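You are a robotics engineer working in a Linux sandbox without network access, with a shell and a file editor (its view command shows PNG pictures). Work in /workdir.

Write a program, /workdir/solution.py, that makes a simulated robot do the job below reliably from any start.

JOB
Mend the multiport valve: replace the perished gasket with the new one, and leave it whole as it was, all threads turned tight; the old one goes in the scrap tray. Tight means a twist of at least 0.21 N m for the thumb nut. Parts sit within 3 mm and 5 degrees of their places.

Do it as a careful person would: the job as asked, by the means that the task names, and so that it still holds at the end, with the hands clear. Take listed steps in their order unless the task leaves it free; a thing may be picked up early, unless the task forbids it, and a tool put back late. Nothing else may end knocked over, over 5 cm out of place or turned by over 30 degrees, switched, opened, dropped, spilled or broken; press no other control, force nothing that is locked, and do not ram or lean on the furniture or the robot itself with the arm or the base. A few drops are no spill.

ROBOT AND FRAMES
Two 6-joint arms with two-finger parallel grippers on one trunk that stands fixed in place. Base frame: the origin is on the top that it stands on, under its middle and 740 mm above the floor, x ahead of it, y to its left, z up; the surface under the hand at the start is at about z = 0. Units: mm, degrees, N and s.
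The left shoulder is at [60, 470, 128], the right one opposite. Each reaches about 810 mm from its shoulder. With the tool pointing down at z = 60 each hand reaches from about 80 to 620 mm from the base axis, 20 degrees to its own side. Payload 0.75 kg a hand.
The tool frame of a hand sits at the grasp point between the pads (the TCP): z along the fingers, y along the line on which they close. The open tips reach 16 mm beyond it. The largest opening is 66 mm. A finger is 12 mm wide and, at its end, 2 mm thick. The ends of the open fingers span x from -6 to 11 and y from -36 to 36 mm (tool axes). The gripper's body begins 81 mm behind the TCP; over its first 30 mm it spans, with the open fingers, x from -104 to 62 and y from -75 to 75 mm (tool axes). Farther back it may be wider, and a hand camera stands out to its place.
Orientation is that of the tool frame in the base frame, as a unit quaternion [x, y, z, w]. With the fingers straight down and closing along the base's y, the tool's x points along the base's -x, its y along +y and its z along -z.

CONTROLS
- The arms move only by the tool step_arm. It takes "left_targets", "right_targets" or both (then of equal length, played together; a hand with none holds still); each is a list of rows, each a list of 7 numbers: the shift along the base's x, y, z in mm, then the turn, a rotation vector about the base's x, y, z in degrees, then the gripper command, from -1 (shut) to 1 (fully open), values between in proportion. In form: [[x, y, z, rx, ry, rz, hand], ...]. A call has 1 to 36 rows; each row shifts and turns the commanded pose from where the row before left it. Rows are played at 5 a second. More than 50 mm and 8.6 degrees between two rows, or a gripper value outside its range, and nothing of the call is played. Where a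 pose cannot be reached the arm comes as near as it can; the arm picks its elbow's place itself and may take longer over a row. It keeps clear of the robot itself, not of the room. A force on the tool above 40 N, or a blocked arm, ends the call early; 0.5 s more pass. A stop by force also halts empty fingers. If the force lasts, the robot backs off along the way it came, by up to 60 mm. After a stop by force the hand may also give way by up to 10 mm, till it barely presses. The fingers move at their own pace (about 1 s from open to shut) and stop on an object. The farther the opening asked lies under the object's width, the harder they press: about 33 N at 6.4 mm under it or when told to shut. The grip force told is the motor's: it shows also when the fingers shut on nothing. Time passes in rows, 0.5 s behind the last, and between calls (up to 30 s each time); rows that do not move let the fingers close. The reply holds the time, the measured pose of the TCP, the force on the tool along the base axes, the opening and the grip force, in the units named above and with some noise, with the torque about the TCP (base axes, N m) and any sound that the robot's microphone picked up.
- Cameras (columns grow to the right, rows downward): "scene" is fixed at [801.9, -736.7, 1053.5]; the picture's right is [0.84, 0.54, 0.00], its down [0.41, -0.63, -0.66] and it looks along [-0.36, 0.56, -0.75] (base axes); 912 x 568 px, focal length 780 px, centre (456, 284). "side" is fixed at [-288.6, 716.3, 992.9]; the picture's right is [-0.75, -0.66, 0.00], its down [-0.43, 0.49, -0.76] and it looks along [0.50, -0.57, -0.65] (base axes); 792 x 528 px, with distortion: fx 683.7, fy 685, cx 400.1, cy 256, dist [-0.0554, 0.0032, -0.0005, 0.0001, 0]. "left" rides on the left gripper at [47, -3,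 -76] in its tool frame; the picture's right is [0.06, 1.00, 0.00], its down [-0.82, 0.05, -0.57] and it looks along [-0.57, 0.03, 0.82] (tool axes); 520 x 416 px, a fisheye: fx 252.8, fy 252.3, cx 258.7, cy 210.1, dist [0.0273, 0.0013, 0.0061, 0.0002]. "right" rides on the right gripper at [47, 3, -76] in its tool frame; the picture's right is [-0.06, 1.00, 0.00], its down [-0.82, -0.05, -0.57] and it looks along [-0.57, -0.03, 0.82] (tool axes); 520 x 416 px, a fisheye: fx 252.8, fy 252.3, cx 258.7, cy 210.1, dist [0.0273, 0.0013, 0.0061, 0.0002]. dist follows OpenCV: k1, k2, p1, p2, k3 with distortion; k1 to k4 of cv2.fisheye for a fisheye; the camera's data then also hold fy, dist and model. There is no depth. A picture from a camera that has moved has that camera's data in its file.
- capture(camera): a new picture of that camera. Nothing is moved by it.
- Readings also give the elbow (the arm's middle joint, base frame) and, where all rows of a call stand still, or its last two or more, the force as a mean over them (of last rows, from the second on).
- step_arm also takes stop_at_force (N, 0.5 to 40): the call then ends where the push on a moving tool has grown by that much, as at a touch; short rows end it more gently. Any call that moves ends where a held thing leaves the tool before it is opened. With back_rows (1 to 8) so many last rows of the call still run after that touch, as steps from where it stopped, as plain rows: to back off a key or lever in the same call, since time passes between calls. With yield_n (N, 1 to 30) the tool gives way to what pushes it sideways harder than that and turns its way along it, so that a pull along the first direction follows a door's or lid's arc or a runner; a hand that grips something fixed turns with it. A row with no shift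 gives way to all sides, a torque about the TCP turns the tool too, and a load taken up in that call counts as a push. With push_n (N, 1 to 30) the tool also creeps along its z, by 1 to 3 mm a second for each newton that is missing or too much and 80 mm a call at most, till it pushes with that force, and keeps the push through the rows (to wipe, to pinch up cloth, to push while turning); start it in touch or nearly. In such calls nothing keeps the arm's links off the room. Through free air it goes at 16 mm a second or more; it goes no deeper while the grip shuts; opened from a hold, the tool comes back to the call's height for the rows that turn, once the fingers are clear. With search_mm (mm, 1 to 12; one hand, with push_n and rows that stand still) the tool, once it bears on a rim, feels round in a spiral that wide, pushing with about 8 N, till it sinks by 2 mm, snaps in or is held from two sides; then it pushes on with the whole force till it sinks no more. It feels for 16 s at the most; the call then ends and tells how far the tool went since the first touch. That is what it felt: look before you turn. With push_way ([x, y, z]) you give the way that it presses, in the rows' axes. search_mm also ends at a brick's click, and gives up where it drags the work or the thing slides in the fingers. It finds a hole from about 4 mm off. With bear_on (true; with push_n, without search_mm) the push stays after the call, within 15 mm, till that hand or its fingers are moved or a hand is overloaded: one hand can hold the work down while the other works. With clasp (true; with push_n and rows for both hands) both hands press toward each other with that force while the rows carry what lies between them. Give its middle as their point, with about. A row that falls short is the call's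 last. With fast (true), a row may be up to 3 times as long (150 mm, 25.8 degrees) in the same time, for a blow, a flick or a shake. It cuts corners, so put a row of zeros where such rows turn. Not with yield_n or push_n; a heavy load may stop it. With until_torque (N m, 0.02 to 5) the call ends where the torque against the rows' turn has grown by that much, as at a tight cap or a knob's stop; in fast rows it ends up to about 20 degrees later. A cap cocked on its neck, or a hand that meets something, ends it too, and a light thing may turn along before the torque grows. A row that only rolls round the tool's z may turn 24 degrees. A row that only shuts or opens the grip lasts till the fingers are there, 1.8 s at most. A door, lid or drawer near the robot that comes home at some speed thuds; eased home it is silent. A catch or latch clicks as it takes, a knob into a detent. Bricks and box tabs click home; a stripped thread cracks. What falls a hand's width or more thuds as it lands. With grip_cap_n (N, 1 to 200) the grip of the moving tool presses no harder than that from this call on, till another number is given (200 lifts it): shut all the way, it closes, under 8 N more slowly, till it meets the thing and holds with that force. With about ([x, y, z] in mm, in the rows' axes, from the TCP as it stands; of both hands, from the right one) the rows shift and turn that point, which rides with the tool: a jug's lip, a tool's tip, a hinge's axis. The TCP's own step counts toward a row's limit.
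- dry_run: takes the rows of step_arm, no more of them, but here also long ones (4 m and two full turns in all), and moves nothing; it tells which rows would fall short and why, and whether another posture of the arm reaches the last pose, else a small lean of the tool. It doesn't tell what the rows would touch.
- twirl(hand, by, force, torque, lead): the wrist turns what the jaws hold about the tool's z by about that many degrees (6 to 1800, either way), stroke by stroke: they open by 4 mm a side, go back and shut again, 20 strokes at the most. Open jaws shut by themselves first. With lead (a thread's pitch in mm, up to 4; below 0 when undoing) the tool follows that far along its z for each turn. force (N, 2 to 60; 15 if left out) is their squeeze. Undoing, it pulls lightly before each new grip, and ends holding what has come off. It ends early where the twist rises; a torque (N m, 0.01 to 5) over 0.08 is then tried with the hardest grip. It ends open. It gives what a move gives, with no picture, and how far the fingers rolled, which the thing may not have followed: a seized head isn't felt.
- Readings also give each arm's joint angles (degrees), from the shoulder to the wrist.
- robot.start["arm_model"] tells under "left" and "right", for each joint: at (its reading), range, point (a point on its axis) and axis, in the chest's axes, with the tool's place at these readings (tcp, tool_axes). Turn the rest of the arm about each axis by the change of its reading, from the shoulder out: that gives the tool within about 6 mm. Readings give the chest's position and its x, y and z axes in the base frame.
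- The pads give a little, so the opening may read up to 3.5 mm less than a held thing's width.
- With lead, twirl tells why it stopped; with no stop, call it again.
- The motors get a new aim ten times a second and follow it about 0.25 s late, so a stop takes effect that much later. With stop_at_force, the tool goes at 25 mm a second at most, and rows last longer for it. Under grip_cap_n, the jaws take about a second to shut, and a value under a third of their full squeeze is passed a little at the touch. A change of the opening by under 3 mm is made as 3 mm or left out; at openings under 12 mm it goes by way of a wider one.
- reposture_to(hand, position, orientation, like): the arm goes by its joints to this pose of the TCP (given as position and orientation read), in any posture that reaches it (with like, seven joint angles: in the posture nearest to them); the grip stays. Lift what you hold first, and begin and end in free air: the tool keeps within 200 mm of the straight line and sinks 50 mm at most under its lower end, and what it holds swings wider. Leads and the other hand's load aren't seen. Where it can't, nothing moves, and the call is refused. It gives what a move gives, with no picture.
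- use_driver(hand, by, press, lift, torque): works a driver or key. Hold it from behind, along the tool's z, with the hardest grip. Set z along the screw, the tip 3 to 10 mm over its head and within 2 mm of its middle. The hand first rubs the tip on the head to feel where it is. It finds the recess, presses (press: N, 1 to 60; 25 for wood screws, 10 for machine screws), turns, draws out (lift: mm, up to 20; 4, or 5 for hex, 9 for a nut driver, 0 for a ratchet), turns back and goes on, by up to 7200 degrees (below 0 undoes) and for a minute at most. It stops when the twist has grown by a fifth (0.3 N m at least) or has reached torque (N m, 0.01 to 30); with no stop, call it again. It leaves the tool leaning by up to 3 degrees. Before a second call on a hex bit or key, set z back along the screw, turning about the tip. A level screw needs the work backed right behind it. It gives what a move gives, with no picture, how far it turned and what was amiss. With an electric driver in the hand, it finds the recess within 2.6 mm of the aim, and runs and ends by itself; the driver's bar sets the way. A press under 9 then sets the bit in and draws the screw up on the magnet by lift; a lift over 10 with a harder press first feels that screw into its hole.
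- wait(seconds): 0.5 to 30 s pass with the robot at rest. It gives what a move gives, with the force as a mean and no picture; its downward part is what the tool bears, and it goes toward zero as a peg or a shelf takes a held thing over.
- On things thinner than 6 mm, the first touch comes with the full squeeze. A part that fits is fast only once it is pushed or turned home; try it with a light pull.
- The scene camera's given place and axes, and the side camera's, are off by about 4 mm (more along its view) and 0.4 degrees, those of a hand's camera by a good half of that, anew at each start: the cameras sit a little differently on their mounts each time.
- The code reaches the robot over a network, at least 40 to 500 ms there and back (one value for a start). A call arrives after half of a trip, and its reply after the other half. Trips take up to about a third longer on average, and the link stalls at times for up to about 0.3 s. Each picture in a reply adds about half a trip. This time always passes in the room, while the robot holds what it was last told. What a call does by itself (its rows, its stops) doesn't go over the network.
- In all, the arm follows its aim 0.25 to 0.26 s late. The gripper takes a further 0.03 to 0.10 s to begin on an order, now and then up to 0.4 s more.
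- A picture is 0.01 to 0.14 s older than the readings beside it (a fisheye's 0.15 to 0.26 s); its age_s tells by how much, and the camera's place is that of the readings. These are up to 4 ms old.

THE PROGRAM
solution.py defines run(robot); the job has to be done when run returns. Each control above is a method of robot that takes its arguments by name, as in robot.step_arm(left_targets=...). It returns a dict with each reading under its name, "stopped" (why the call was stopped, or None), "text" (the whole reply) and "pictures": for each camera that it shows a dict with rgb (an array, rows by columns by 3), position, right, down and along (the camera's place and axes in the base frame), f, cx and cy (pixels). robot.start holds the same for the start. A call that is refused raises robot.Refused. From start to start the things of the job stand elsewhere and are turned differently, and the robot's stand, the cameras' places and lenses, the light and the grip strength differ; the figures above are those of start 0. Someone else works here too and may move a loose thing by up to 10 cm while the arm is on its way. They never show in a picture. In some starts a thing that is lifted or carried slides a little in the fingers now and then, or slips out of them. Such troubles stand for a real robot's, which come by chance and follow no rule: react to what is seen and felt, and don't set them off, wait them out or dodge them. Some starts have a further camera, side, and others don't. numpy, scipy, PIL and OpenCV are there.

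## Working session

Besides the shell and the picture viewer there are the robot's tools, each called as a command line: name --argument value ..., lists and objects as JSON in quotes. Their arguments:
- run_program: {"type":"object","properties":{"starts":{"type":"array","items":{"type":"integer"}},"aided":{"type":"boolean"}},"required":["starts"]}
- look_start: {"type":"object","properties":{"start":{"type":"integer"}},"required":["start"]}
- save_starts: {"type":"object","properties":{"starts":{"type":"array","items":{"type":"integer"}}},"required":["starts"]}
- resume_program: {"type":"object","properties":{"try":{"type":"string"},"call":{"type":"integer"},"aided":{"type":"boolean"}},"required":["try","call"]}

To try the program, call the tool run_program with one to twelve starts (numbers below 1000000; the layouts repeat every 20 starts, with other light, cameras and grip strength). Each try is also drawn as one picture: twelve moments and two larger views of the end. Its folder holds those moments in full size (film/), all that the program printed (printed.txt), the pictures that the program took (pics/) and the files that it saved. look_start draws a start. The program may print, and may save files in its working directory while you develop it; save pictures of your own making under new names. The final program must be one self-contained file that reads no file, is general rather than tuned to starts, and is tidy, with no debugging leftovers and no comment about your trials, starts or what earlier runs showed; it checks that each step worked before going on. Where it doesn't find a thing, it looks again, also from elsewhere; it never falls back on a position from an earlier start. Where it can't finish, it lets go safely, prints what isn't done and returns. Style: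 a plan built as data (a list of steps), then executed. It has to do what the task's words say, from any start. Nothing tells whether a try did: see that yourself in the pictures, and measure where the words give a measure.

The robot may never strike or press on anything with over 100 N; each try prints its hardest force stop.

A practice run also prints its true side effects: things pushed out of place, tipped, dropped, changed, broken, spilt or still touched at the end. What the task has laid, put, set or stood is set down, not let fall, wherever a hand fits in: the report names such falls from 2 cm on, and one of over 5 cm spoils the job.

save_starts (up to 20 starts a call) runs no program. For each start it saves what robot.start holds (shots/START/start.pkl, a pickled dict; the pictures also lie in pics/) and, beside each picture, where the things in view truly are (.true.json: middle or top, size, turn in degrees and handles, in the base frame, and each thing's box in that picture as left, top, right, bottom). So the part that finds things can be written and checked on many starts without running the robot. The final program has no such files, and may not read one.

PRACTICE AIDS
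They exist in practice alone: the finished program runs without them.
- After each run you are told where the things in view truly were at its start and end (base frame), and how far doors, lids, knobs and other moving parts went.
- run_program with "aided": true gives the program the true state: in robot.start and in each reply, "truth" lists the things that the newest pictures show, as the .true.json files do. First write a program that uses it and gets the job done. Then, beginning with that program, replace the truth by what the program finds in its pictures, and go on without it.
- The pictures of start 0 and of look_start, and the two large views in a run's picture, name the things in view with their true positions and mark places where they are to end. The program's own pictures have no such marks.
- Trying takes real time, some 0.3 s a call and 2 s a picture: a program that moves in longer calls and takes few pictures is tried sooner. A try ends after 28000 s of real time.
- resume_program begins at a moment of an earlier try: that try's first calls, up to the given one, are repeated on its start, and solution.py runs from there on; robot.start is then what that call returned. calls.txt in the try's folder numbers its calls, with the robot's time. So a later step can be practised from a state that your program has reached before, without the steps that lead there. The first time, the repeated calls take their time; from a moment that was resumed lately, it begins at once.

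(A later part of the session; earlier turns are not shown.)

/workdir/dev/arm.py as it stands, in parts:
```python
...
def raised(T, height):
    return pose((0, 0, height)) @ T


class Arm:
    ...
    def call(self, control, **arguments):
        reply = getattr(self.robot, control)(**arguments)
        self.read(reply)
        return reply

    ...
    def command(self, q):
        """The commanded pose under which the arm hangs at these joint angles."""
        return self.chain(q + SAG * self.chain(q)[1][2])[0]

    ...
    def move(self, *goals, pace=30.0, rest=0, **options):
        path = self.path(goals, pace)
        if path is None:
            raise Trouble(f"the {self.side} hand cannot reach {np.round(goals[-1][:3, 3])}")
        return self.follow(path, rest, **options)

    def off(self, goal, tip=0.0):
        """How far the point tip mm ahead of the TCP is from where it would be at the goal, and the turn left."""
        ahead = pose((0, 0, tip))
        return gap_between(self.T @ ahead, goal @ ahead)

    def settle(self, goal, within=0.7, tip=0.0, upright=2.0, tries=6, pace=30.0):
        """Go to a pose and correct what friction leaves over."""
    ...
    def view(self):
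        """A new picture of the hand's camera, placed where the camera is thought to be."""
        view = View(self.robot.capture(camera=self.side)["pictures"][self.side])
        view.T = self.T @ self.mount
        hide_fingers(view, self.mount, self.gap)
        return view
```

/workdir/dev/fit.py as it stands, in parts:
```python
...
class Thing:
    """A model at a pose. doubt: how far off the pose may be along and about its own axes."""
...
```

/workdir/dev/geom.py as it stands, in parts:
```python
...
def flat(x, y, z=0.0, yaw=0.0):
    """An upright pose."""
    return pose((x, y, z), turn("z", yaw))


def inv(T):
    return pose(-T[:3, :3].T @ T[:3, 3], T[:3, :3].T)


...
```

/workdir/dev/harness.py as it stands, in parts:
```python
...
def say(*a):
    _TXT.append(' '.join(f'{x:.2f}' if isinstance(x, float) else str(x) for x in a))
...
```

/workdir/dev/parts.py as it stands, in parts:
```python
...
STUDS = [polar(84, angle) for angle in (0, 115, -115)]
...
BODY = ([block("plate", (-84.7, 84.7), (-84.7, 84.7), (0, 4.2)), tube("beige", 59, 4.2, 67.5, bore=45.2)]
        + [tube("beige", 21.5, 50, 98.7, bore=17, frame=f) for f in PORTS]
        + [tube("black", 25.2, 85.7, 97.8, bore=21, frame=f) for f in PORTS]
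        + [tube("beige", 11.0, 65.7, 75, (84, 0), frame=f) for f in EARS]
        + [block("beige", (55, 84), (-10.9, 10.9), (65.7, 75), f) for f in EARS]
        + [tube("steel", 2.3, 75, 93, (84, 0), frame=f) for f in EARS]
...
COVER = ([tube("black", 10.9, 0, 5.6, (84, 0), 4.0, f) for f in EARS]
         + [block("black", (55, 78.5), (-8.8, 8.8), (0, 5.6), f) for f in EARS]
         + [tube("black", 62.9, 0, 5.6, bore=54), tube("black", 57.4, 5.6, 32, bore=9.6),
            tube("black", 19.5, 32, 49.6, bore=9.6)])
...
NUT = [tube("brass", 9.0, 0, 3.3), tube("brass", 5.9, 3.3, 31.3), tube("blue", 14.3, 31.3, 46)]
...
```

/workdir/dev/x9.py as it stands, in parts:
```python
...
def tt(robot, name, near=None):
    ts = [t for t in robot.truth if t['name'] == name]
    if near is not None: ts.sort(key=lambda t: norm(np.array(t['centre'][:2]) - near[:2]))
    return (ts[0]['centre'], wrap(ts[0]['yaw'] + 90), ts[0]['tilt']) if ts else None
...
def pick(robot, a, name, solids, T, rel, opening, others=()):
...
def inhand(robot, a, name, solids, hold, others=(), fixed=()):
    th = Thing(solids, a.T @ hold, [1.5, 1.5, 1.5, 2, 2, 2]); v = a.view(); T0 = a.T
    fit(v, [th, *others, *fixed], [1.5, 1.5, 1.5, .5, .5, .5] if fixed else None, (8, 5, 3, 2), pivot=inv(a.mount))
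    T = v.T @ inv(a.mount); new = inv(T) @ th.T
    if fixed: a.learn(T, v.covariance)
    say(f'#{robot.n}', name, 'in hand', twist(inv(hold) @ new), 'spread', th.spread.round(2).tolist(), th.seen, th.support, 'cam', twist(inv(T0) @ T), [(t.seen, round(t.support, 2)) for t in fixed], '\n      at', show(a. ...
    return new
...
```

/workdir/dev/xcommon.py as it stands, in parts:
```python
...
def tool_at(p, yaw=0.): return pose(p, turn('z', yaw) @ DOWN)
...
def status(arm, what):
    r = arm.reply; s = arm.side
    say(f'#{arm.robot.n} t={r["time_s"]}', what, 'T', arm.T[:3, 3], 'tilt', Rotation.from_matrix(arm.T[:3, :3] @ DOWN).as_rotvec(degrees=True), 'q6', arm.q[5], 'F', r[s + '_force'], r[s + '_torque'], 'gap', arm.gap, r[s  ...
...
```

```bash
cd /workdir/dev; cat arm.py harness.py xcommon.py build.py
```

```text
from hand import *


# ---------------------------------------------------------------- arms

JOINTS = [0, 1, 3, 4, 5, 6]
PLAY = np.array([0.14, 0.74, 0.46, 0.14, 0.23, 0.19])
SAG = np.array([0.0, 0.12, 0.08, 0.04, 0.0, 0.0])
DOWN = np.diag([-1.0, 1.0, -1.0])
OPEN = 66.0
SWING = 77.0


class Trouble(Exception):
    """A step did not go as planned."""


def heading(T):
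    """The yaw of a tool pose, told by the line on which the fingers close."""
    return float(np.degrees(np.arctan2(-T[0, 1], T[1, 1])))


def between(A, B, spin, share):
    """The pose so far along the straight way from A to B, which turns by spin about the vertical."""
    rest = twist(pose(R=turn("z", -spin) @ B[:3, :3] @ A[:3, :3].T))
    R = turn("z", spin * share) @ nudge(rest * share)[:3, :3] @ A[:3, :3]
    return pose(A[:3, 3] + (B[:3, 3] - A[:3, 3]) * share, R)


def gap_between(A, B):
    """The shift and turn, along the base's axes, that lead from A to B."""
    return twist(pose(B[:3, 3] - A[:3, 3], B[:3, :3] @ A[:3, :3].T))


def raised(T, height):
    return pose((0, 0, height)) @ T


class Arm:
    """One arm: its kinematics, the error of its readings as learnt from pictures, and its moves."""

    def __init__(self, robot, side):
        self.robot, self.side = robot, side
        model = robot.start["arm_model"][side]
        chest = pose(robot.start["chest position"])
        self.zero, self.limits = np.array(model["at"])[JOINTS], np.array(model["range"])[JOINTS]
        self.limits[0, 1] = min(self.limits[0, 1], SWING)
        self.axes = np.array(model["axis"], float)[JOINTS]
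        self.axes /= np.linalg.norm(self.axes, axis=1)[:, None]
        self.points = apply(chest, np.array(model["point"])[JOINTS])
        self.tool = chest @ pose(model["tcp"], Rotation.from_matrix(np.array(model["tool_axes"]).T).as_matrix())
        self.error = np.zeros(12)
        self.covariance = np.diag(np.array([1.0, 1.0, 1.0, 3.0, 3.0, 3.0, 7.0, 7.0, 4.0, 0.7, 0.7, 0.7]) ** 2)
        self.mount = mount_of(side)
        self.lag, self.opening = np.zeros(6), OPEN
        self.read(robot.start)

    def read(self, reply):
        self.reply = reply
        self.q = np.array(reply[self.side + "_joint angles"], float)[JOINTS]
        T, J = self.chain(self.q)
        miss = np.array(reply[self.side + "_position"]) - T[:3, 3]
        self.q += np.clip(J[:3].T @ np.linalg.solve(J[:3] @ J[:3].T + 30 * np.eye(3), miss), -0.05, 0.05)
        self.gap = reply[self.side + "_finger_gap"]
        self.force = np.array(reply[self.side + "_force"])

    def chain(self, q):
        """The tool's pose at these joint angles, as the robot reads it, and its Jacobian per degree."""
        T, axes, points = np.eye(4), np.zeros((6, 3)), np.zeros((6, 3))
        for j, (axis, point) in enumerate(zip(self.axes, self.points)):
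            axes[j], points[j] = T[:3, :3] @ axis, T[:3, :3] @ point + T[:3, 3]
            R = cv2.Rodrigues(axis * np.radians(q[j] - self.zero[j]))[0]
            T = T @ pose(point - R @ point, R)
        T = T @ self.tool
        return T, np.vstack([np.radians(np.cross(axes, T[:3, 3] - points).T), axes.T])

    def stand(self, error):
        """The error of the arm's stand, as a pose."""
        return pose(self.points[0]) @ nudge(error[6:]) @ pose(-self.points[0])

    def true(self, q, error=None):
        error = self.error if error is None else error
        return self.stand(error) @ self.chain(q + error[:6])[0]

    @property
    def T(self):
        return self.true(self.q)

    def learn(self, T, covariance):
        """Take in that the tool is truly at T; the covariance is along the tool's axes."""
        here = self.T
        H = np.array([twist(inv(here) @ self.true(self.q, self.error + 0.01 * e)) for e in np.eye(12)]).T / 0.01
        self.covariance += np.diag(np.array([0, 0, 0, 0.04, 0.04, 0.04, 0.2, 0.2, 0.2, 0, 0, 0]) ** 2)
        noise = 2 * covariance + np.diag(np.array([0.15, 0.15, 0.15, 0.05, 0.05, 0.05]) ** 2)
        gain = self.covariance @ H.T @ np.linalg.inv(H @ self.covariance @ H.T + noise)
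        self.error += gain @ twist(inv(here) @ T)
        self.covariance = (np.eye(12) - gain @ H) @ self.covariance

    def solve(self, T, q=None):
        """The joint angles nearest to q that put the tool truly at T, or None."""
        goal = inv(self.stand(self.error)) @ T
        q = (self.q if q is None else q) + self.error[:6]
        for _ in range(40):
            now, J = self.chain(q)
            miss = gap_between(now, goal)
            if np.abs(miss).max() < 0.02:
                q = q - self.error[:6]
                inside = (q > self.limits[:, 0] + [2, 2, 4, 2, 2, 2]) & (q < self.limits[:, 1] - [0.5, 2, 2, 2, 2, 2])
                return q if inside.all() else None
            step = np.linalg.solve(J.T @ J + 1e-3 * np.eye(6), J.T @ miss)
            q = q + step / max(1.0, np.abs(step).max() / 20)
            q[2] = max(q[2], self.error[2] + 1.0)
        return None

    def call(self, control, **arguments):
        reply = getattr(self.robot, control)(**arguments)
        self.read(reply)
        return reply

    def rows(self, steps, **options):
        rows = [[*(float(x) for x in step), self.opening / 33 - 1] for step in steps]
        return self.call("step_arm", **{self.side + "_targets": rows}, **options)

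    def command(self, q):
        """The commanded pose under which the arm hangs at these joint angles."""
        return self.chain(q + SAG * self.chain(q)[1][2])[0]

    def follow(self, path, rest=0, **options):
        """Lead the joints along a path, commanding each beyond its friction's play."""
        q, lag, steps, marks = self.q, self.lag, [], []
        aim = self.command(q + lag)
        first = np.clip(lag + 12 * (path[0] - q), -PLAY, PLAY)
        if np.abs(first - lag).max() > 0.3:
            path = [q] + list(path)
        for k, goal in enumerate(path):
            lag = np.clip(lag + 12 * (goal - q), -PLAY, PLAY) if goal is not q else lag + 0.85 * (first - lag)
            q, before = goal, aim
            aim = self.command(q + lag)
            step = gap_between(before, aim)
            parts = int(max(norm(step[:3]) / 49, norm(step[3:]) / 8.5)) + 1
            steps += [step / parts] * parts
            marks += [q + lag] * parts
        steps += [np.zeros(6)] * rest
        marks += marks[-1:] * rest
        for k in range(0, len(steps), 36):
            before = self.q
            reply = self.rows(steps[k:k + 36], **options)
            moved = self.q - before
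            self.lag = np.clip(marks[k:k + 36][-1] - self.q, -PLAY, PLAY)
            self.lag += 0.5 * (np.abs(moved) > 0.15) * (np.clip(lag, -PLAY, PLAY) - self.lag)
            if reply["stopped"]:
                self.lag = np.zeros(6)
                break
        return reply

    def leg(self, q, goal, pace):
        """Joint angles, a row each, along the straight line to the goal; None where out of reach."""
        here = self.true(q)
        short = wrap(heading(goal) - heading(here))
        for spin in (short, short - 360 * np.sign(short)):
            angle = abs(spin) + norm(twist(pose(R=turn("z", -spin) @ goal[:3, :3] @ here[:3, :3].T)))
            count = int(max(norm(goal[:3, 3] - here[:3, 3]) / pace, angle / np.clip(pace / 3, 1, 7.5))) + 1
            path = [q]
            for k in range(1, count + 1):
                path.append(self.solve(between(here, goal, spin, k / count), path[-1]))
                if path[-1] is None:
                    break
            else:
                return path[1:]
        return None

    def path(self, goals, pace, q=None):
        path = [self.q if q is None else q]
        for goal in goals:
            leg = self.leg(path[-1], goal, pace)
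            if leg is None:
                return None
            path += leg
        return path[1:]

    def move(self, *goals, pace=30.0, rest=0, **options):
        path = self.path(goals, pace)
        if path is None:
            raise Trouble(f"the {self.side} hand cannot reach {np.round(goals[-1][:3, 3])}")
        return self.follow(path, rest, **options)

    def off(self, goal, tip=0.0):
        """How far the point tip mm ahead of the TCP is from where it would be at the goal, and the turn left."""
        ahead = pose((0, 0, tip))
        return gap_between(self.T @ ahead, goal @ ahead)

    def settle(self, goal, within=0.7, tip=0.0, upright=2.0, tries=6, pace=30.0):
        """Go to a pose and correct what friction leaves over."""
        for _ in range(tries):
            d = self.off(goal, tip)
            if norm(d[:2]) < within and abs(d[2]) < upright and norm(d[3:]) < 0.5 + 0.4 * within:
                return True
            self.move(goal, pace=pace, rest=1)
        return False

    def grip(self, opening, cap=200.0):
        self.opening = opening
        return self.rows([np.zeros(6)], grip_cap_n=cap)

    def view(self):
        """A new picture of the hand's camera, placed where the camera is thought to be."""
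        view = View(self.robot.capture(camera=self.side)["pictures"][self.side])
        view.T = self.T @ self.mount
        hide_fingers(view, self.mount, self.gap)
        return view


# DEV harness
import pickle as _pickle, builtins as _builtins, traceback as _tb
np.set_printoptions(suppress=True, precision=1, linewidth=200)
_LOG, _TXT = [], []
def say(*a):
    _TXT.append(' '.join(f'{x:.2f}' if isinstance(x, float) else str(x) for x in a))
class Spy:
    def __init__(s, robot):
        s.__dict__.update(r=robot, start=robot.start, Refused=robot.Refused, n=0, truth=robot.start.get('truth'), time=robot.start.get('time_s', 0))
    def __getattr__(s, name):
        def f(**k):
            try:
                r = getattr(s.r, name)(**k)
            except s.r.Refused as e:
                say('REFUSED', name, e); raise
            s.n += 1
            if r.get('truth') is not None: s.truth = r['truth']
            s.time = r.get('time_s', s.time)
            _LOG.append((name, k, r))
            if name not in ('capture', 'dry_run'):
                extra = [l for l in r['text'].split('\n') if l.split(':')[0] not in _KEYS and 'allow' not in l and 'mean force' not in l and not l.startswith('truth')]
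                if extra or r['stopped']: say(f'  #{s.n} t={s.time}', name, extra, 'STOPPED ' + str(r['stopped']) if r['stopped'] else '')
            return r
        return f
_KEYS = {'time_s', 'chest position', 'chest axes'} | {h + '_' + k for h in ('left', 'right') for k in ('position', 'orientation', 'force', 'torque', 'finger_gap', 'finger_force', 'joint angles', 'elbow')}
def dump(robot, state=None):
    _pickle.dump((robot.start, _LOG), open('log.pkl', 'wb'))
    open('say.txt', 'w').write('\n'.join(_TXT) + '\n')
    if state is not None: _pickle.dump(state, open('state.pkl', 'wb'))

import signal as _signal
class _Watchdog(BaseException): pass
def _bark(*a):
    _signal.alarm(20); raise _Watchdog('watchdog')
def watchdog(seconds):
    try:
        _signal.signal(_signal.SIGALRM, _bark); _signal.alarm(seconds)
    except ValueError:
        import threading, os
        t = threading.Timer(seconds, lambda: os._exit(3)); t.daemon = True; t.start()

def tru(robot, name):
    return [(t['centre'], t['yaw'], t['tilt']) for t in robot.truth if t['name'] == name]
def look(arm, things, wide=False):
    v = arm.view(); T0 = arm.T
    if wide: aim_camera(v, things, 36)
    e = fit(v, things, [8, 8, 8, 4, 4, 4] if wide else [2, 2, 2, .7, .7, .7], (12, 8, 5, 3, 2) if wide else (5, 3, 2), pivot=inv(arm.mount))
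    T = v.T @ inv(arm.mount)
    say(f'#{arm.robot.n} look', arm.side, 'moved', twist(inv(T0) @ T), 'spread', v.spread.round(2).tolist(), 'support', [(t.seen, round(t.support, 2)) for t in things])
    arm.learn(T, v.covariance)
    return v
def tool_at(p, yaw=0.): return pose(p, turn('z', yaw) @ DOWN)
def state_of(arms): return {a.side: {k: v for k, v in a.__dict__.items() if k not in ('robot', 'reply')} for a in arms}
def status(arm, what):
    r = arm.reply; s = arm.side
    say(f'#{arm.robot.n} t={r["time_s"]}', what, 'T', arm.T[:3, 3], 'tilt', Rotation.from_matrix(arm.T[:3, :3] @ DOWN).as_rotvec(degrees=True), 'q6', arm.q[5], 'F', r[s + '_force'], r[s + '_torque'], 'gap', arm.gap, r[s + '_finger_force'])
LIMIT = 600
def run(robot):
    watchdog(LIMIT)
    robot = Spy(robot); arms = [Arm(robot, s) for s in ('left', 'right')] if not RESUME else None
    if RESUME:
        arms = []
        for side, d in _pickle.load(open(f'/workdir/runs/{RESUME}/state.pkl', 'rb')).items():
            a = Arm.__new__(Arm); a.__dict__.update(d); a.robot = robot; arms.append(a)
            if 'left_position' in robot.start: a.read(robot.start)
    try:
        experiment(robot, *arms)
    except BaseException:
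        say(_tb.format_exc())
    finally:
        _signal.alarm(0); dump(robot, state_of(arms))
import sys,re
mods=sys.argv[1:]; out=[]
for k,m in enumerate(mods):
    s=open(f'/workdir/dev/{m}.py').read()
    s=re.sub(r'^from (geom|solid|fit|hand|arm|model\w*|parts|find|job) import \*\n','',s,flags=re.M)
    out.append(s.strip('\n'))
open('/workdir/solution.py','w').write('\n\n\n'.join(out)+'\n')
```

```bash
cd /workdir/dev; cat x6.py x9.py x4.py
```

```text
RESUME = '012_start3'
def relax(a):
    a.rows([gap_between(a.command(a.q + a.lag), a.command(a.q)), np.zeros(6)]); a.lag = np.zeros(6)
def roll_rows(a, deg, opening):
    z = a.command(a.q)[:3, 2]; n = int(np.ceil(abs(deg) / 23))
    return [[0, 0, 0, *map(float, -z * deg / n), opening / 33 - 1]] * n
def unscrew(robot, a, p, y0, th):
    g = tool_at(p, y0); a.grip(40)
    a.move(raised(a.T, max(0, 180 - a.T[2, 3]) + 1), raised(g, 55), raised(g, 35), rest=2); look(a, th); a.move(g, pace=8, rest=2); say(a.settle(g, upright=1.2)); relax(a); status(a, 'at nut')
    for k in range(8):
        still = lambda o, dz=0: [[0, 0, dz, 0, 0, 0, o / 33 - 1]]
        rows = still(0) + roll_rows(a, 300, 0)
        if k < 7: rows += still(0) + still(37) + roll_rows(a, -300, 37) + still(37, 0.83) + still(37)
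        a.call('step_arm', **{a.side + '_targets': rows}); status(a, 'stroke')
    a.opening = 0; say(tru(robot, 'thumb nut'))
    a.move(raised(a.T, 25), pace=3, rest=2); status(a, 'lifted'); a.view(); say(tru(robot, 'thumb nut'))
def park_nut(robot, a, xy, yaw):
    g = tool_at([*xy, 43], yaw)
    a.move(raised(a.T, max(0, 190 - a.T[2, 3]) + 1), raised(g, 150), raised(g, 25), rest=2); a.view(); say(tru(robot, 'thumb nut'))
    a.move(raised(g, -1), pace=3, rest=2); status(a, 'set'); a.view(); say(tru(robot, 'thumb nut')); relax(a)
    a.grip(44); a.move(raised(g, 40), pace=8, rest=2); a.view(); say(tru(robot, 'thumb nut'))
def experiment(robot, L, R):
    V = flat(240, 0); v0 = V[:3, 3]
    th = assembled(M, V)[:2]
    unscrew(robot, R, v0 + polar(84, 0, 125), -90, th)
    park_nut(robot, R, (390, -280), 120)
    R.move(raised(R.T, 130))
    unscrew(robot, L, v0 + polar(84, 115, 125), -220, th)
    park_nut(robot, L, (200, 200), 0)
    a = L
    a.move(raised(a.T, 110))
    for p, yaw in (([-10, 50, 170], 0), ([20, 10, 170], -70), ([0, 20, 165], -140), ([0, 0, 165], 60)):
        a.move(tool_at(v0 + p, yaw), rest=2); look(a, th)
    robot.capture(camera='scene')
RESUME = '015_start3'
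V = flat(240, 0)
def relax(a):
    a.rows([gap_between(a.command(a.q + a.lag), a.command(a.q)), np.zeros(6)]); a.lag = np.zeros(6)
def tt(robot, name, near=None):
    ts = [t for t in robot.truth if t['name'] == name]
    if near is not None: ts.sort(key=lambda t: norm(np.array(t['centre'][:2]) - near[:2]))
    return (ts[0]['centre'], wrap(ts[0]['yaw'] + 90), ts[0]['tilt']) if ts else None
def show(T): return T[:3, 3], round(yaw_of(T), 1), round(tilt_of(T), 1)
def pick(robot, a, name, solids, T, rel, opening, others=()):
    a.grip(opening); g = T @ rel
    a.move(raised(a.T, max(1, 185 - a.T[2, 3])), pose([*g[:2, 3], 185], g[:3, :3]), raised(g, 35), rest=2)
    th = Thing(solids, T, [4, 4, 1.5, .3, .3, 4]); v = a.view(); fit(v, [th, *others], None, (12, 8, 5, 3, 2))
    say(name, 'seen', show(th.T), th.seen, th.support, 'truth', tt(robot, name, T[:3, 3]))
    g = flat(*th.T[:3, 3], yaw_of(th.T)) @ rel
    a.move(g, pace=8, rest=2); a.settle(g, tries=3, upright=1.2); relax(a); a.grip(0); status(a, 'grip')
    hold = inv(a.T) @ th.T
    a.move(raised(g, 25), pace=5, rest=2)
    return inhand(robot, a, name, solids, hold, others)
def inhand(robot, a, name, solids, hold, others=(), fixed=()):
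    th = Thing(solids, a.T @ hold, [1.5, 1.5, 1.5, 2, 2, 2]); v = a.view(); T0 = a.T
    fit(v, [th, *others, *fixed], [1.5, 1.5, 1.5, .5, .5, .5] if fixed else None, (8, 5, 3, 2), pivot=inv(a.mount))
    T = v.T @ inv(a.mount); new = inv(T) @ th.T
    if fixed: a.learn(T, v.covariance)
    say(f'#{robot.n}', name, 'in hand', twist(inv(hold) @ new), 'spread', th.spread.round(2).tolist(), th.seen, th.support, 'cam', twist(inv(T0) @ T), [(t.seen, round(t.support, 2)) for t in fixed], '\n      at', show(a.T @ new), 'truth', tt(robot, name, th.T[:3, 3]))
    return new
def insert(robot, a, name, solids, hold, seat, mouth, clear, fixed, opening):
    g = seat @ inv(hold)
    top = max(185, g[2, 3] + clear)
    a.move(raised(a.T, max(1, top - a.T[2, 3])), pose([*g[:2, 3], top], g[:3, :3]), raised(g, clear), rest=2)
    hold = inhand(robot, a, name, solids, hold, (), fixed); g = seat @ inv(hold)
    for m in mouth:
        a.move(raised(g, m + 3), pace=5, rest=2); hold = inhand(robot, a, name, solids, hold, (), fixed); g = seat @ inv(hold)
        say('settle', a.settle(raised(g, m + 2), within=.5, tries=4, upright=1.5), a.off(g))
        a.move(raised(g, max(m - 8, -2)), pace=2, rest=2); status(a, 'in'); say('   off', a.off(g), tt(robot, name))
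    a.move(raised(g, -2), pace=2, rest=2); status(a, 'seated'); say('   off', a.off(g)); hold = inhand(robot, a, name, solids, hold, (), fixed)
    relax(a); a.grip(opening); a.move(raised(g, 40), pace=6, rest=2)
    th = Thing(solids, seat, [1, 1, 1, 1, 1, 2]); v = a.view(); fit(v, [th, *fixed], [1.5, 1.5, 1.5, .5, .5, .5], (6, 4, 3, 2), pivot=inv(a.mount))
    say(name, 'left at', twist(inv(seat) @ th.T), th.spread.round(2).tolist(), th.seen, th.support, tt(robot, name))
def experiment(robot, L, R):
    R.move(raised(R.T, 70), tool_at([230, -380, 220]))
    body = Thing(BODY + CHAMBERS, V); a = L
    for p, yaw in (([240, 40, 150], 0), ([260, 0, 140], -70)):
        a.move(tool_at(p, yaw), rest=2); look(a, [body])
    hold = pick(robot, a, 'new gasket', wheel('black'), flat(348, 163, 12, 43), tool_at([25, 0, 18.5]), 18, [Thing(CARD, flat(348, 163, 0, 33), [4, 4, 1, .1, .1, 2])])
    insert(robot, a, 'new gasket', wheel('black'), hold, raised(V, 69), [14], 40, [body], 18)
    gasket = Thing(wheel('black'), raised(V, 69), edges=False)
    hold = pick(robot, a, 'valve rotor', ROTOR, flat(430, 320, 0, 0), tool_at([0, 0, 59]), 36)
    insert(robot, a, 'valve rotor', ROTOR, hold, raised(V, 77), [7], 35, [body, gasket], 36)
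    rotor = Thing(ROTOR, raised(V, 77), edges=False)
    hold = pick(robot, a, 'valve cover', COVER, flat(271, 328, 0, 0), tool_at([0, 0, 51]), 54)
    insert(robot, a, 'valve cover', COVER, hold, raised(V, 75), [40, 18], 85, [Thing(BODY, V), rotor], 54)
RESUME = None
def stroke(a, p, y0, y1, z0, z1, **o):
    n = int(np.ceil(abs(y1 - y0) / 8.0)); q = a.q; path = []
    for k in range(1, n + 1):
        q = a.solve(tool_at([p[0], p[1], z0 + (z1 - z0) * k / n], y0 + (y1 - y0) * k / n), q); path.append(q)
    return a.follow(path, **o)
def experiment(robot, L, R):
    c = tru(robot, 'valve cover')[0][0]; V = flat(c[0] - 18, c[1]); v0 = V[:3, 3]
    th = assembled(M, V)
    for a, s in ((L, 1), (R, -1)):
        a.mount, q = fit_mount([(View(robot.start['pictures'][a.side]), a.gap)], a.mount); say('mount', a.mount[:3, 3], q)
    R.move(tool_at([250, -330, 250]))
    for a, s in ((L, 1), (R, -1)):
        for k, (p, yaw) in enumerate((([0, s * 70, 210], 0), ([30, s * 10, 190], -s * 50), ([0, s * 60, 175], s * 20))):
            a.move(tool_at(v0 + p, yaw), rest=2); look(a, th, k == 0)
        if a is L: a.move(tool_at([250, 330, 250]))
    a = R
    g = tool_at(v0 + [0, 0, 143])
    a.grip(46); a.move(raised(g, 30), rest=2); look(a, th)
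    a.move(g, pace=8, rest=2); a.settle(g); a.grip(0); a.move(raised(g, 14), pace=2); a.move(raised(g, 45), pace=10, rest=2); a.view()
    del th[2]
    g = tool_at([400, -200, 16], 0)
    a.move(raised(g, 170), raised(g, 25)); a.move(raised(g, 0), pace=4, rest=2); a.grip(40); a.move(raised(g, 40), pace=10); a.view()
    a.move(raised(g, 170))
    p = v0 + polar(84, -115, 125); g = tool_at(p, -80)
    a.move(raised(g, 35), rest=2); look(a, th); a.move(g, pace=8, rest=2); say(a.settle(g)); look(a, th); status(a, 'at nut')
    z = 125
    for k in range(10):
        a.grip(0); status(a, 'grip')
        stroke(a, p, -80, 200, z, z + 280 / 360, rest=2); z += 280 / 360; status(a, 'turned')
        z0 = a.T[2, 3]
        a.move(tool_at([p[0], p[1], z0 + 3.5], 200), pace=1.5, rest=2); status(a, 'pulled'); 
        a.view(); say('   ', tru(robot, 'thumb nut'))
        if a.T[2, 3] - z0 > 2.5:
            a.move(tool_at([p[0], p[1], z0 + 8], 200), pace=1.5, rest=2); status(a, 'pulled more'); a.view(); say('   ', tru(robot, 'thumb nut'))
            break
        a.move(tool_at([p[0], p[1], z], 200), pace=1.5, rest=2)
        a.grip(38); stroke(a, p, 200, -80, z, z, rest=1); status(a, 'back'); a.settle(tool_at([p[0], p[1], z], -80), upright=1.0, tries=3)
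```

View /workdir/start0/pics/000_scene.png

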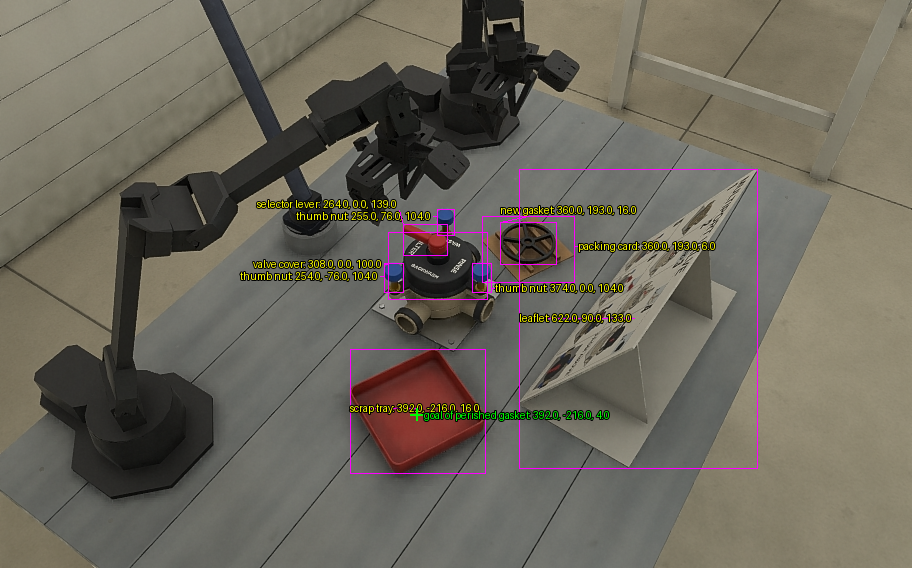

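```bash
cd /workdir; tail -1 runs/016_start3/calls.txt; ls runs/016_start3 runs/016_start3/pics | head -60; cat runs/016_start3/say.txt | tail -20; cat dev/model1.py dev/draw.py dev/mont.py dev/t20.py dev/data.py
```

```text
415 792.6 s capture
runs/016_start3:
calls.txt
film
film.png
log.pkl
pics
printed.txt
say.txt
solution.py
state.pkl

runs/016_start3/pics:
383_right.json
383_right.png
386_left.json
386_left.png
388_left.json
388_left.png
392_left.json
392_left.png
400_left.json
400_left.png
402_left.json
402_left.png
404_left.json
404_left.png
411_left.json
411_left.png
415_left.json
415_left.png
419_left.json
419_left.png
426_left.json
426_left.png
428_left.json
428_left.png
430_left.json
430_left.png
437_left.json
437_left.png
441_left.json
441_left.png
444_left.json
444_left.png
453_left.json
453_left.png
455_left.json
455_left.png
457_left.json
457_left.png
463_left.json
463_left.png
466_left.json
466_left.png
470_left.json
470_left.png
#65 t=765.1 grip T [270.7 328.5  52.8] tilt [-0.2 -0.2 -0.1] q6 30.40 F [-3.1, 1.1, -0.3] [-0.1, -0.24, -0.01] gap 39.40 32.80
#67 valve cover in hand [ 0.8  0.8  0.1  0.  -0.1  0.2] spread [0.04, 0.05, 0.08, 0.09, 0.09, 0.05] 375 0.86 cam [ 0.  0. -0.  0.  0. -0.] [] 
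      at (array([272.5, 328.8,  26.8]), 0.5, 0.2) truth ([290.0, 329.0, 51.0], 0.0, 0)
#69 valve cover in hand [ 0.  0. -0. -0. -0.  0.] spread [0.58, 0.7, 0.68, 0.27, 0.24, 0.16] 346 0.80 cam [ 0.1  0.1  0.2 -0.   0.  -0. ] [(66, 0.96), (0, 0.0)] 
      at (array([239.2,   1.1, 157.9]), 0.3, 0.3) truth ([257.0, 1.0, 182.0], 0.0, 0)
#71 valve cover in hand [ 0. -0. -0.  0. -0.  0.] spread [0.29, 0.54, 0.43, 0.26, 0.19, 0.12] 363 0.85 cam [-0.  -0.1  0.1  0.1 -0.   0. ] [(113, 0.84), (0, 0.0)] 
      at (array([239.5,  -0.2, 113.8]), -0.1, 0.7) truth ([258.0, -1.0, 138.0], 0.0, 1)
settle True [  0.3   0.1 -42.    0.1  -0.1   0.2]
#75 t=781.3 in T [239.   -0.4 158.2] tilt [-0.2 -0.3 -0.1] q6 66.50 F [0.6, -1.2, 2.5] [0.22, 0.17, -0.01] gap 39.40 32.80
   off [ -0.2   0.3 -31.5  -0.    0.3  -0.3] ([258.0, 0.0, 131.0], 0.0, 0)
#77 valve cover in hand [-0.   0.   0.  -0.1 -0.  -0. ] spread [0.28, 0.51, 0.28, 0.27, 0.19, 0.11] 344 0.86 cam [-0.1  0.3  0.2  0.1  0.   0. ] [(137, 0.84), (0, 0.0)] 
      at (array([239.9,   0.5,  95.1]), -0.3, 0.3) truth ([258.0, 0.0, 120.0], 0.0, 0)
settle True [  0.   -0.3 -20.1  -0.3  -0.1   0.3]
#78 t=785.4 in T [238.1   0.5 134. ] tilt [-0.   0.3 -0.2] q6 66.20 F [3.5, -7.2, 1.8] [0.27, 0.05, -0.02] gap 39.40 32.70
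   off [ 0.8 -0.7 -7.3 -0.1 -0.3 -0.1] ([257.0, 1.0, 107.0], 0.0, 0)
#79 t=787.6 seated T [239.3  -0.7 127.2] tilt [-0.2 -0.1 -0.6] q6 65.90 F [0.2, 0.9, 6.1] [-0.12, 0.15, -0.01] gap 39.40 33.00
   off [-0.4  0.5 -0.5  0.   0.1  0.2]
#80 valve cover in hand [-0.1 -0.  -0.   0.  -0.1  0. ] spread [0.13, 0.22, 0.17, 0.19, 0.14, 0.1] 292 0.84 cam [-0.6  0.1  0.4  0.   0.3  0. ] [(219, 0.8), (0, 0.0)] 
      at (array([240.6,  -0.5,  75.3]), -0.2, 0.1) truth ([258.0, -1.0, 100.0], 0.0, 0)
valve cover left at [ 0.6 -0.6  0.2 -0.1  0.1 -0.4] [0.17, 0.22, 0.26, 0.24, 0.19, 0.12] 255 0.87 ([258.0, -1.0, 100.0], 0.0, 0)
from fit import *
DIM=dict(plate=84.75, plate_z=4.2, body_r=59, fl_r=62.8, fl_z0=67, lug_r=10.7, lug_z0=65, port_z=34.1, port_r=21.5, ring_r=25.15, ring0=85.6, ring1=97.7, port1=98.7, port_bore=17, cov_r=57.2, cov_z=107.6, covfl_r=62.9, covfl_z=80.6, ear_r=10.7, lugw=9.0, boss_r=19.2, boss_z=123.7, knob_r=14.33, knob_z0=112.3, knob_z1=127., shank_r=5.9, foot_r=9.0, foot_z=84.3, hub_r=14.95, hub_z0=129.8, hub_z1=147.7, arm_w=7.67, arm_z0=136, arm_z1=146.5, arm_l=65.1)
LUGS=(0.,115.,-115.)
def build(D):
    d = type('D', (), D)
    body = [block('plate', (-d.plate, d.plate), (-d.plate, d.plate), (0, d.plate_z)), tube('beige', d.body_r, d.plate_z, d.fl_z0)]
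    for a in (0, 90, -90):
        f = flat(0, 0, d.port_z, a) @ pose(R=turn('y', 90))
        body += [tube('beige', d.port_r, 45, d.port1, bore=d.port_bore, frame=f), tube('black', d.ring_r, d.ring0, d.ring1, bore=d.port_r - 0.5, frame=f)]
    cover = []
    for a in LUGS:
        f = flat(0, 0, 0, a)
        body += [tube('beige', d.lug_r, d.lug_z0, 75, (84, 0), frame=f), block('beige', (50, 84), (-d.lugw, d.lugw), (d.lug_z0, 75), f)]
        cover += [tube('black', d.ear_r, 75, d.covfl_z, (84, 0), frame=f), block('black', (50, 84), (-d.lugw, d.lugw), (75, d.covfl_z), f)]
    body += [tube('beige', d.fl_r, d.fl_z0, 75)]
    cover += [tube('black', d.covfl_r, 75, d.covfl_z), tube('black', d.cov_r, d.covfl_z, d.cov_z), tube('black', d.boss_r, d.cov_z, d.boss_z)]
    nut = [tube('brass', d.foot_r, 81, d.foot_z), tube('brass', d.shank_r, d.foot_z, d.knob_z0), tube('blue', d.knob_r, d.knob_z0, d.knob_z1)]
    lever = [block('red', (-d.arm_l, 0), (-d.arm_w, d.arm_w), (d.arm_z0, d.arm_z1)), tube('red', d.hub_r, d.hub_z0, d.hub_z1)]
    return dict(body=body, cover=cover, nut=nut, lever=lever)
def assembled(M, V):
    return [Thing(M['body'], V), Thing(M['cover'], V), Thing(M['lever'], V)] + [Thing(M['nut'], V @ pose(polar(84, a))) for a in LUGS]
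from fit import *
from mont import mont
def draw(view, edges, sc=2, crop=None):
    im = cv2.resize(view.rgb[:, :, ::-1].astype(np.uint8), None, fx=sc, fy=sc, interpolation=cv2.INTER_CUBIC)
    if edges is not None:
        miss = getattr(edges, 'miss', np.zeros(len(edges.uv))); w = getattr(edges, 'weight', np.ones(len(edges.uv)))
        for uv, m, ww in zip(edges.uv, miss, w):
            c = (0, 255, 0) if abs(m) < 1 and ww > .15 else ((0, 255, 255) if ww > .15 else (255, 0, 255))
            p = np.round((uv + .5) * sc - .5).astype(int)
            cv2.circle(im, tuple(int(v) for v in p), 1, c, -1)
    if crop is not None:
        x0, y0, x1, y1 = [int(c * sc) for c in crop]; im = im[max(y0,0):y1, max(x0,0):x1]
    return im
import sys, cv2, numpy as np
def mont(ims, out, cols=3, sc=1.0, labels=None):
    ims=[cv2.resize(i,None,fx=sc,fy=sc,interpolation=cv2.INTER_CUBIC) if sc!=1 else i.copy() for i in ims]
    h=max(i.shape[0] for i in ims); w=max(i.shape[1] for i in ims)
    rows=(len(ims)+cols-1)//cols
    M=np.zeros((rows*h,cols*w,3),np.uint8)
    for k,i in enumerate(ims):
        if i.ndim==2: i=cv2.cvtColor(i,cv2.COLOR_GRAY2BGR)
        if labels: cv2.putText(i,str(labels[k]),(4,16),0,0.55,(0,255,255),1,cv2.LINE_AA)
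        M[k//cols*h:k//cols*h+i.shape[0],k%cols*w:k%cols*w+i.shape[1]]=i
    cv2.imwrite(out,M)
if __name__=='__main__':
    cols=int(sys.argv[1]); sc=float(sys.argv[2]); fs=sys.argv[3:]
    mont([cv2.imread(f) for f in fs],'/workdir/pics/v.png',cols,sc,[f.split('/')[-1] for f in fs])
from calib import *
from arm import *
from model2 import *
def views(run):
    st,c=caps(run); arms={}
    for side,dd in pickle.load(open(f'/workdir/runs/{run}/state.pkl','rb')).items():
        a=Arm.__new__(Arm); a.__dict__.update(dd); arms[side]=a
    out={}
    for x in c:
        if x['cam'] not in arms: continue
        a=arms[x['cam']]; a.read(x['read']); v=View(x['pic']); v.T=a.T@a.mount; hide_fingers(v,a.mount,a.gap); v.tool=a.T; v.mount=a.mount; out[x['i']]=v
    return out
if __name__=='__main__':
    V=flat(240,0); dd=[2,2,2,.7,.7,.7]; items=[]
    def add(v,make,doubt=dd): items.append(dict(view=v,make=make,doubt=doubt))
    v13,v14,v15=views('013_start3'),views('014_start3'),views('015_start3')
    free=[1,1,.01,.01,.01,2]
    for i in (52,54,56,58): add(v13[i],lambda M:[Thing(M['body'],V),Thing(M['cover'],V,[.5,.5,.01,.01,.01,.5]),Thing(M['rotor'],V,[.3,.3,.01,.01,.01,1])])
    for i in (3,12): add(v14[i],lambda M:[Thing(M['body'],V),Thing(M['cover'],V,[.5,.5,.01,.01,.01,.5]),Thing(M['rotor'],V,[.3,.3,.01,.01,.01,1])])
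    add(v14[20],lambda M:[Thing(M['body'],V),Thing(M['cover'],flat(239,0,91),[1,1,.5,.5,.5,1])])
    for i in (33,35,37,39,43): add(v14[i],lambda M:[Thing(M['open'],V),Thing(M['old'],V),Thing(M['rotor'],V,[.3,.3,.01,.01,.01,1])])
    for i in (65,67,69,71): add(v14[i],lambda M:[Thing(M['open'],V),Thing(M['old'],V,[.3,.3,.01,.01,.01,1])])
    for i in (50,52,54,56): add(v15[i],lambda M:[Thing(M['open'],V)])
    for i in (3,5,7): add(v15[i],lambda M:[Thing(M['new'],flat(348,163,-57,43),[2,2,.01,.01,.01,1]),Thing(M['card'],flat(348,163,0,33),[2,2,.01,.01,.01,1])],[.5,.5,.5,.2,.2,.2])
    for i in (44,47): add(v15[i],lambda M:[Thing(M['old'],flat(239,-317,-65),[2,2,.01,.01,.01,1]),Thing(M['tray'],flat(236,-318,0,34),[2,2,.01,.01,.01,1])],[.5,.5,.5,.2,.2,.2])
    fr='plate fl_r fl_z0 lug_r lugw earw lug_z0 port_z port_r ring_r ring0 ring1 cov_r cov_z covfl_r covfl_z ear_r boss_r boss_z recess ledge wall hub pin_r pin_z stud_r stud_z hole bore m0 m1 mw g_r g_in g_w g_hub g_bore disc_r disc_z stem_r a0 a1 aw b0 b1 bw card card_z ridge_y ridge_w ridge_l tray tray_in'.split()
    D=calibrate(items,DIM,fr,build,reaches=(8,6,4,3,2))
    pickle.dump(D,open('/workdir/dev/D2.pkl','wb'))
    M=build(D); ims=[]
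    for k in (2,6,9,14,18,20,23):
        it=items[k]; th=it['things']; e=fit(it['view'],th,it['doubt'],(2,)); ims.append(draw(it['view'],e,2,(110,0,410,250)))
    mont(ims[:6],'/workdir/pics/v.png',3)
import sys,pickle,time; sys.path.insert(0,'/workdir/dev')
from draw import *
def tool(r,h): return pose(r[h+'_position'],Rotation.from_quat(r[h+'_orientation']).as_matrix())
def caps(run):
    st,log=pickle.load(open(f'/workdir/runs/{run}/log.pkl','rb'))
    out=[]; last=st
    for i,(n,k,r) in enumerate(log):
        if 'left_position' in r: last=r
        if n=='capture': out.append(dict(i=i+1,cam=k['camera'],pic=r['pictures'][k['camera']],read=last,truth=r.get('truth')))
    return st,out
```

```bash
cd /workdir
sed -n '1,/^def insert/p' dev/x9.py | sed '$d' | sed "s/RESUME = '015_start3'/RESUME = '016_start3'/" > dev/x10.py
cat >> dev/x10.py <<'EOF'
def roll_rows(a, deg, opening, dz=0):
    z = a.command(a.q)[:3, 2]; n = int(np.ceil(abs(deg) / 23))
    return [[0, 0, dz / n, *map(float, -z * deg / n), opening / 33 - 1]] * n
def experiment(robot, L, R):
    a = L; fixed = [Thing(BODY, V), Thing(COVER, raised(V, 75))]
    a.move(raised(a.T, 30))
    hold = pick(robot, a, 'thumb nut', NUT, flat(200, 200, 0, 0), tool_at([0, 0, 44], 0), 40)
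    seat = V @ flat(*STUDS[1][:2], 81, 60); g = seat @ inv(hold); name = 'thumb nut'
    a.move(raised(a.T, 110), raised(g, 50), raised(g, 30), rest=2)
    hold = inhand(robot, a, name, NUT, hold, (), fixed); g = seat @ inv(hold)
    a.move(raised(g, 16), pace=5, rest=2); hold = inhand(robot, a, name, NUT, hold, (), fixed); g = seat @ inv(hold)
    say('settle', a.settle(raised(g, 14), within=.5, tries=4, upright=1.5), a.off(g))
    for z in (10, 7, 5, 3):
        a.move(raised(g, z), pace=2, rest=2); status(a, f'down {z}'); say('   off', a.off(g)); a.view(); say('   ', tt(robot, name, seat[:3, 3]))
    still = lambda o, dz=0: [[0, 0, dz, 0, 0, 0, o / 33 - 1]]
    for k in range(8):
        a.call('step_arm', left_targets=roll_rows(a, -270, 0, -.75) + still(0), until_torque=0.1); status(a, 'stroke'); a.view(); say('   ', tt(robot, name, seat[:3, 3]))
        if a.reply['stopped']: break
        a.call('step_arm', left_targets=still(37) + roll_rows(a, 270, 37) + still(37) + still(0)); status(a, 'back')
    for k in range(12):
        a.call('step_arm', left_targets=roll_rows(a, -3, 0) + still(0) * 2); status(a, 'creep')
    a.view(); say('   ', tt(robot, name, seat[:3, 3]))
EOF
python3 dev/build.py geom solid fit hand parts arm harness xcommon x10
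```

```text
(no output)
```

resume_program --try "016_start3" --call 415 --aided true

```text
start 3: the program ran to its end; ended at 836 s after 37 calls; force stops 0; side effects: valve nut is still touched; picture: runs/017_start3/film.png
truly, at the start (base frame, mm): new gasket middle [348.0, 163.0, 16.0], turned -47.0 degrees; valve cover middle [258.0, 0.0, 100.0], turned -90.0 degrees; thumb nut middle [324.0, 0.0, 104.0], turned -90.0 degrees; thumb nut middle [205.0, 76.0, 104.0], turned -90.0 degrees; thumb nut middle [205.0, -76.0, 104.0], turned -90.0 degrees; selector lever middle [214.0, 0.0, 139.0], turned -90.0 degrees; valve scrap top [236.0, -319.0, 4.0], turned -56.0 degrees; packing card middle [348.0, 163.0, 6.0], turned -57.0 degrees; scrap tray middle [236.0, -319.0, 16.0], turned -56.0 degrees; leaflet middle [596.0, -19.0, 133.0], turned -83.0 degrees
truly, at the end (base frame, mm): new gasket middle [241.0, 1.0, 73.0], turned -90.0 degrees; valve rotor middle [240.0, 0.0, 110.0], turned -94.0 degrees; valve cover middle [259.0, -1.0, 100.0], turned -90.0 degrees; thumb nut middle [381.0, -285.0, 23.0], turned 4.0 degrees; thumb nut middle [202.0, 65.0, 116.0], turned 34.0 degrees; thumb nut middle [379.0, -129.0, 23.0], turned -171.0 degrees; selector lever middle [374.0, -202.0, 9.0], turned -90.0 degrees; perished gasket middle [239.0, -317.0, 8.0], turned -90.0 degrees; valve scrap top [236.0, -318.0, 4.0], turned -56.0 degrees; packing card middle [348.0, 164.0, 6.0], turned -57.0 degrees; scrap tray middle [236.0, -318.0, 16.0], turned -56.0 degrees; leaflet middle [596.0, -19.0, 133.0], turned -83.0 degrees
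```

```bash
cd /workdir; cat $(ls -td runs/*/ | head -1)say.txt
```

```text
thumb nut seen (array([199.4, 199.9,   0.4]), 0.0, 0.0) 69 0.80 truth ([200.0, 200.0, 23.0], 151.0, 0)
#7 t=802.2 grip T [198.9 200.5  44.3] tilt [ 0.1  0.1 -0.1] q6 59.70 F [0.3, -0.7, 0.1] [-0.14, -0.15, -0.02] gap 27.50 33.00
#9 thumb nut in hand [ 0.5 -0.3 -0.2 -1.5 -0.2 -0. ] spread [0.29, 0.23, 0.32, 0.39, 0.46, 2.0] 55 0.63 cam [ 0.  0.  0. -0. -0. -0.] [] 
      at (array([202.8, 197.8,  28.5]), 0.5, 2.0) truth ([202.0, 199.0, 51.0], 151.0, 1)
#11 thumb nut in hand [-0.2  0.4  0.   0.7  0.4 -0.1] spread [0.32, 0.31, 0.37, 0.5, 0.45, 2.0] 61 0.73 cam [ 0.2  1.9  1.   0.7 -0.1 -0.1] [(85, 0.75), (210, 0.71)] 
      at (array([203. ,  77. , 109.4]), 59.7, 0.8) truth ([204.0, 77.0, 133.0], -150.0, 1)
#13 thumb nut in hand [-0.   0.7  0.1  1.2 -0.1 -0. ] spread [0.31, 0.3, 0.36, 0.47, 0.43, 2.0] 58 0.71 cam [ 0.1  0.9  0.6  0.6 -0.2 -0. ] [(81, 0.76), (215, 0.69)] 
      at (array([204.4,  77.1,  95. ]), 60.2, 1.3) truth ([206.0, 76.0, 119.0], -149.0, 1)
settle True [ -0.2  -0.4 -14.5  -0.2   0.   -0.2]
#15 t=813.6 down 10 T [204.1  75.5 136.7] tilt [-0.7 -0.1 59.9] q6 127.10 F [1.5, -2.7, 11.4] [0.42, 0.05, -0.01] gap 27.50 32.90
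   off [  0.   -0.2 -11.7   0.5   0.2   0.1]
    ([206.0, 76.0, 116.0], -150.0, 1)
#17 t=815.5 down 7 T [203.9  75.3 136.6] tilt [-0.8 -0.3 60. ] q6 127.30 F [-1.9, 5.2, 12.9] [0.05, 0.01, 0.01] gap 27.50 32.70
   off [  0.2   0.  -11.5   0.5   0.4   0. ]
    ([206.0, 75.0, 116.0], -149.0, 1)
#19 t=817.6 down 5 T [204.2  74.3 136.3] tilt [-1.  0. 60.] q6 127.20 F [-2.0, 4.8, 22.7] [0.53, 0.05, -0.04] gap 27.20 33.10
   off [ -0.1   1.1 -11.2   0.8   0.2  -0.1]
    ([206.0, 75.0, 116.0], -150.0, 1)
#21 t=819.7 down 3 T [202.3  71.4 135.7] tilt [-1.6  0.1 59.5] q6 127.10 F [-2.5, 6.0, 29.2] [0.5, 0.1, -0.06] gap 27.20 32.80
   off [  1.8   3.9 -10.6   1.3   0.4   0.5]
    ([205.0, 73.0, 116.0], -150.0, 5)
  #23 t=821.4 step_arm ['stopped in row 3 (left hand): the torque grew by the amount asked; the commanded pose is now the measured one'] STOPPED stopped in row 3 (left hand): the torque grew by the amount asked; the commanded pose is now the measured one
#23 t=821.4 stroke T [197.2  66.4 134.2] tilt [-2.3 -3.7  7.8] q6 78.40 F [-1.5, 3.7, -1.4] [-0.2, -0.15, -0.05] gap 27.50 33.20
    ([201.0, 66.0, 116.0], 159.0, 10)
#25 t=822.7 creep T [196.7  66.4 134.2] tilt [-2.2 -3.6  4.9] q6 75.50 F [-0.7, 0.9, -0.5] [0.01, -0.05, -0.03] gap 27.50 33.40
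#26 t=823.9 creep T [197.   66.5 134.3] tilt [-2.1 -3.7  2.2] q6 72.80 F [-1.8, 3.1, -1.2] [-0.27, 0.05, 0.05] gap 27.50 33.00
#27 t=825.1 creep T [197.2  66.6 134.4] tilt [-2.  -3.9 -0.7] q6 69.90 F [-1.9, 4.9, -0.9] [-0.26, -0.03, 0.01] gap 27.50 32.60
#28 t=826.3 creep T [196.9  66.2 134.4] tilt [-2.  -3.8 -4. ] q6 66.50 F [-1.1, 2.2, -0.1] [0.01, -0.05, 0.0] gap 27.50 32.90
#29 t=827.5 creep T [197.1  66.5 134.6] tilt [-1.8 -3.9 -7.1] q6 63.50 F [-2.0, 3.5, -0.8] [-0.18, -0.01, 0.05] gap 27.50 33.20
#30 t=828.7 creep T [197.4  66.6 134.6] tilt [ -1.6  -4.  -10.2] q6 60.40 F [-1.0, 1.3, 0.4] [-0.05, -0.03, 0.01] gap 27.50 32.90
#31 t=829.9 creep T [197.1  66.5 134.6] tilt [ -1.6  -3.9 -12.9] q6 57.60 F [-1.1, 2.2, -0.2] [0.0, -0.06, -0.01] gap 27.50 32.50
#32 t=831.0 creep T [197.4  66.8 134.7] tilt [ -1.4  -4.  -15.8] q6 54.70 F [-1.1, 4.4, -2.6] [-0.24, 0.01, 0.06] gap 27.50 32.90
#33 t=832.2 creep T [197.5  66.6 134.8] tilt [ -1.4  -4.  -19.2] q6 51.20 F [-0.2, 1.7, -1.0] [0.02, 0.0, -0.03] gap 27.50 33.00
#34 t=833.4 creep T [198.   66.8 134.8] tilt [ -1.2  -4.2 -22. ] q6 48.50 F [-1.7, 2.8, -1.3] [-0.03, -0.04, 0.02] gap 27.50 33.20
#35 t=834.6 creep T [198.5  67.  134.9] tilt [ -1.   -4.3 -24.9] q6 45.60 F [-0.5, 4.3, -2.0] [-0.24, -0.05, 0.0] gap 27.50 33.30
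#36 t=835.8 creep T [198.1  66.8 134.8] tilt [ -1.   -4.2 -28. ] q6 42.50 F [-0.5, -1.2, 0.3] [0.09, -0.02, -0.02] gap 27.50 32.40
    ([202.0, 65.0, 116.0], 124.0, 11)
```

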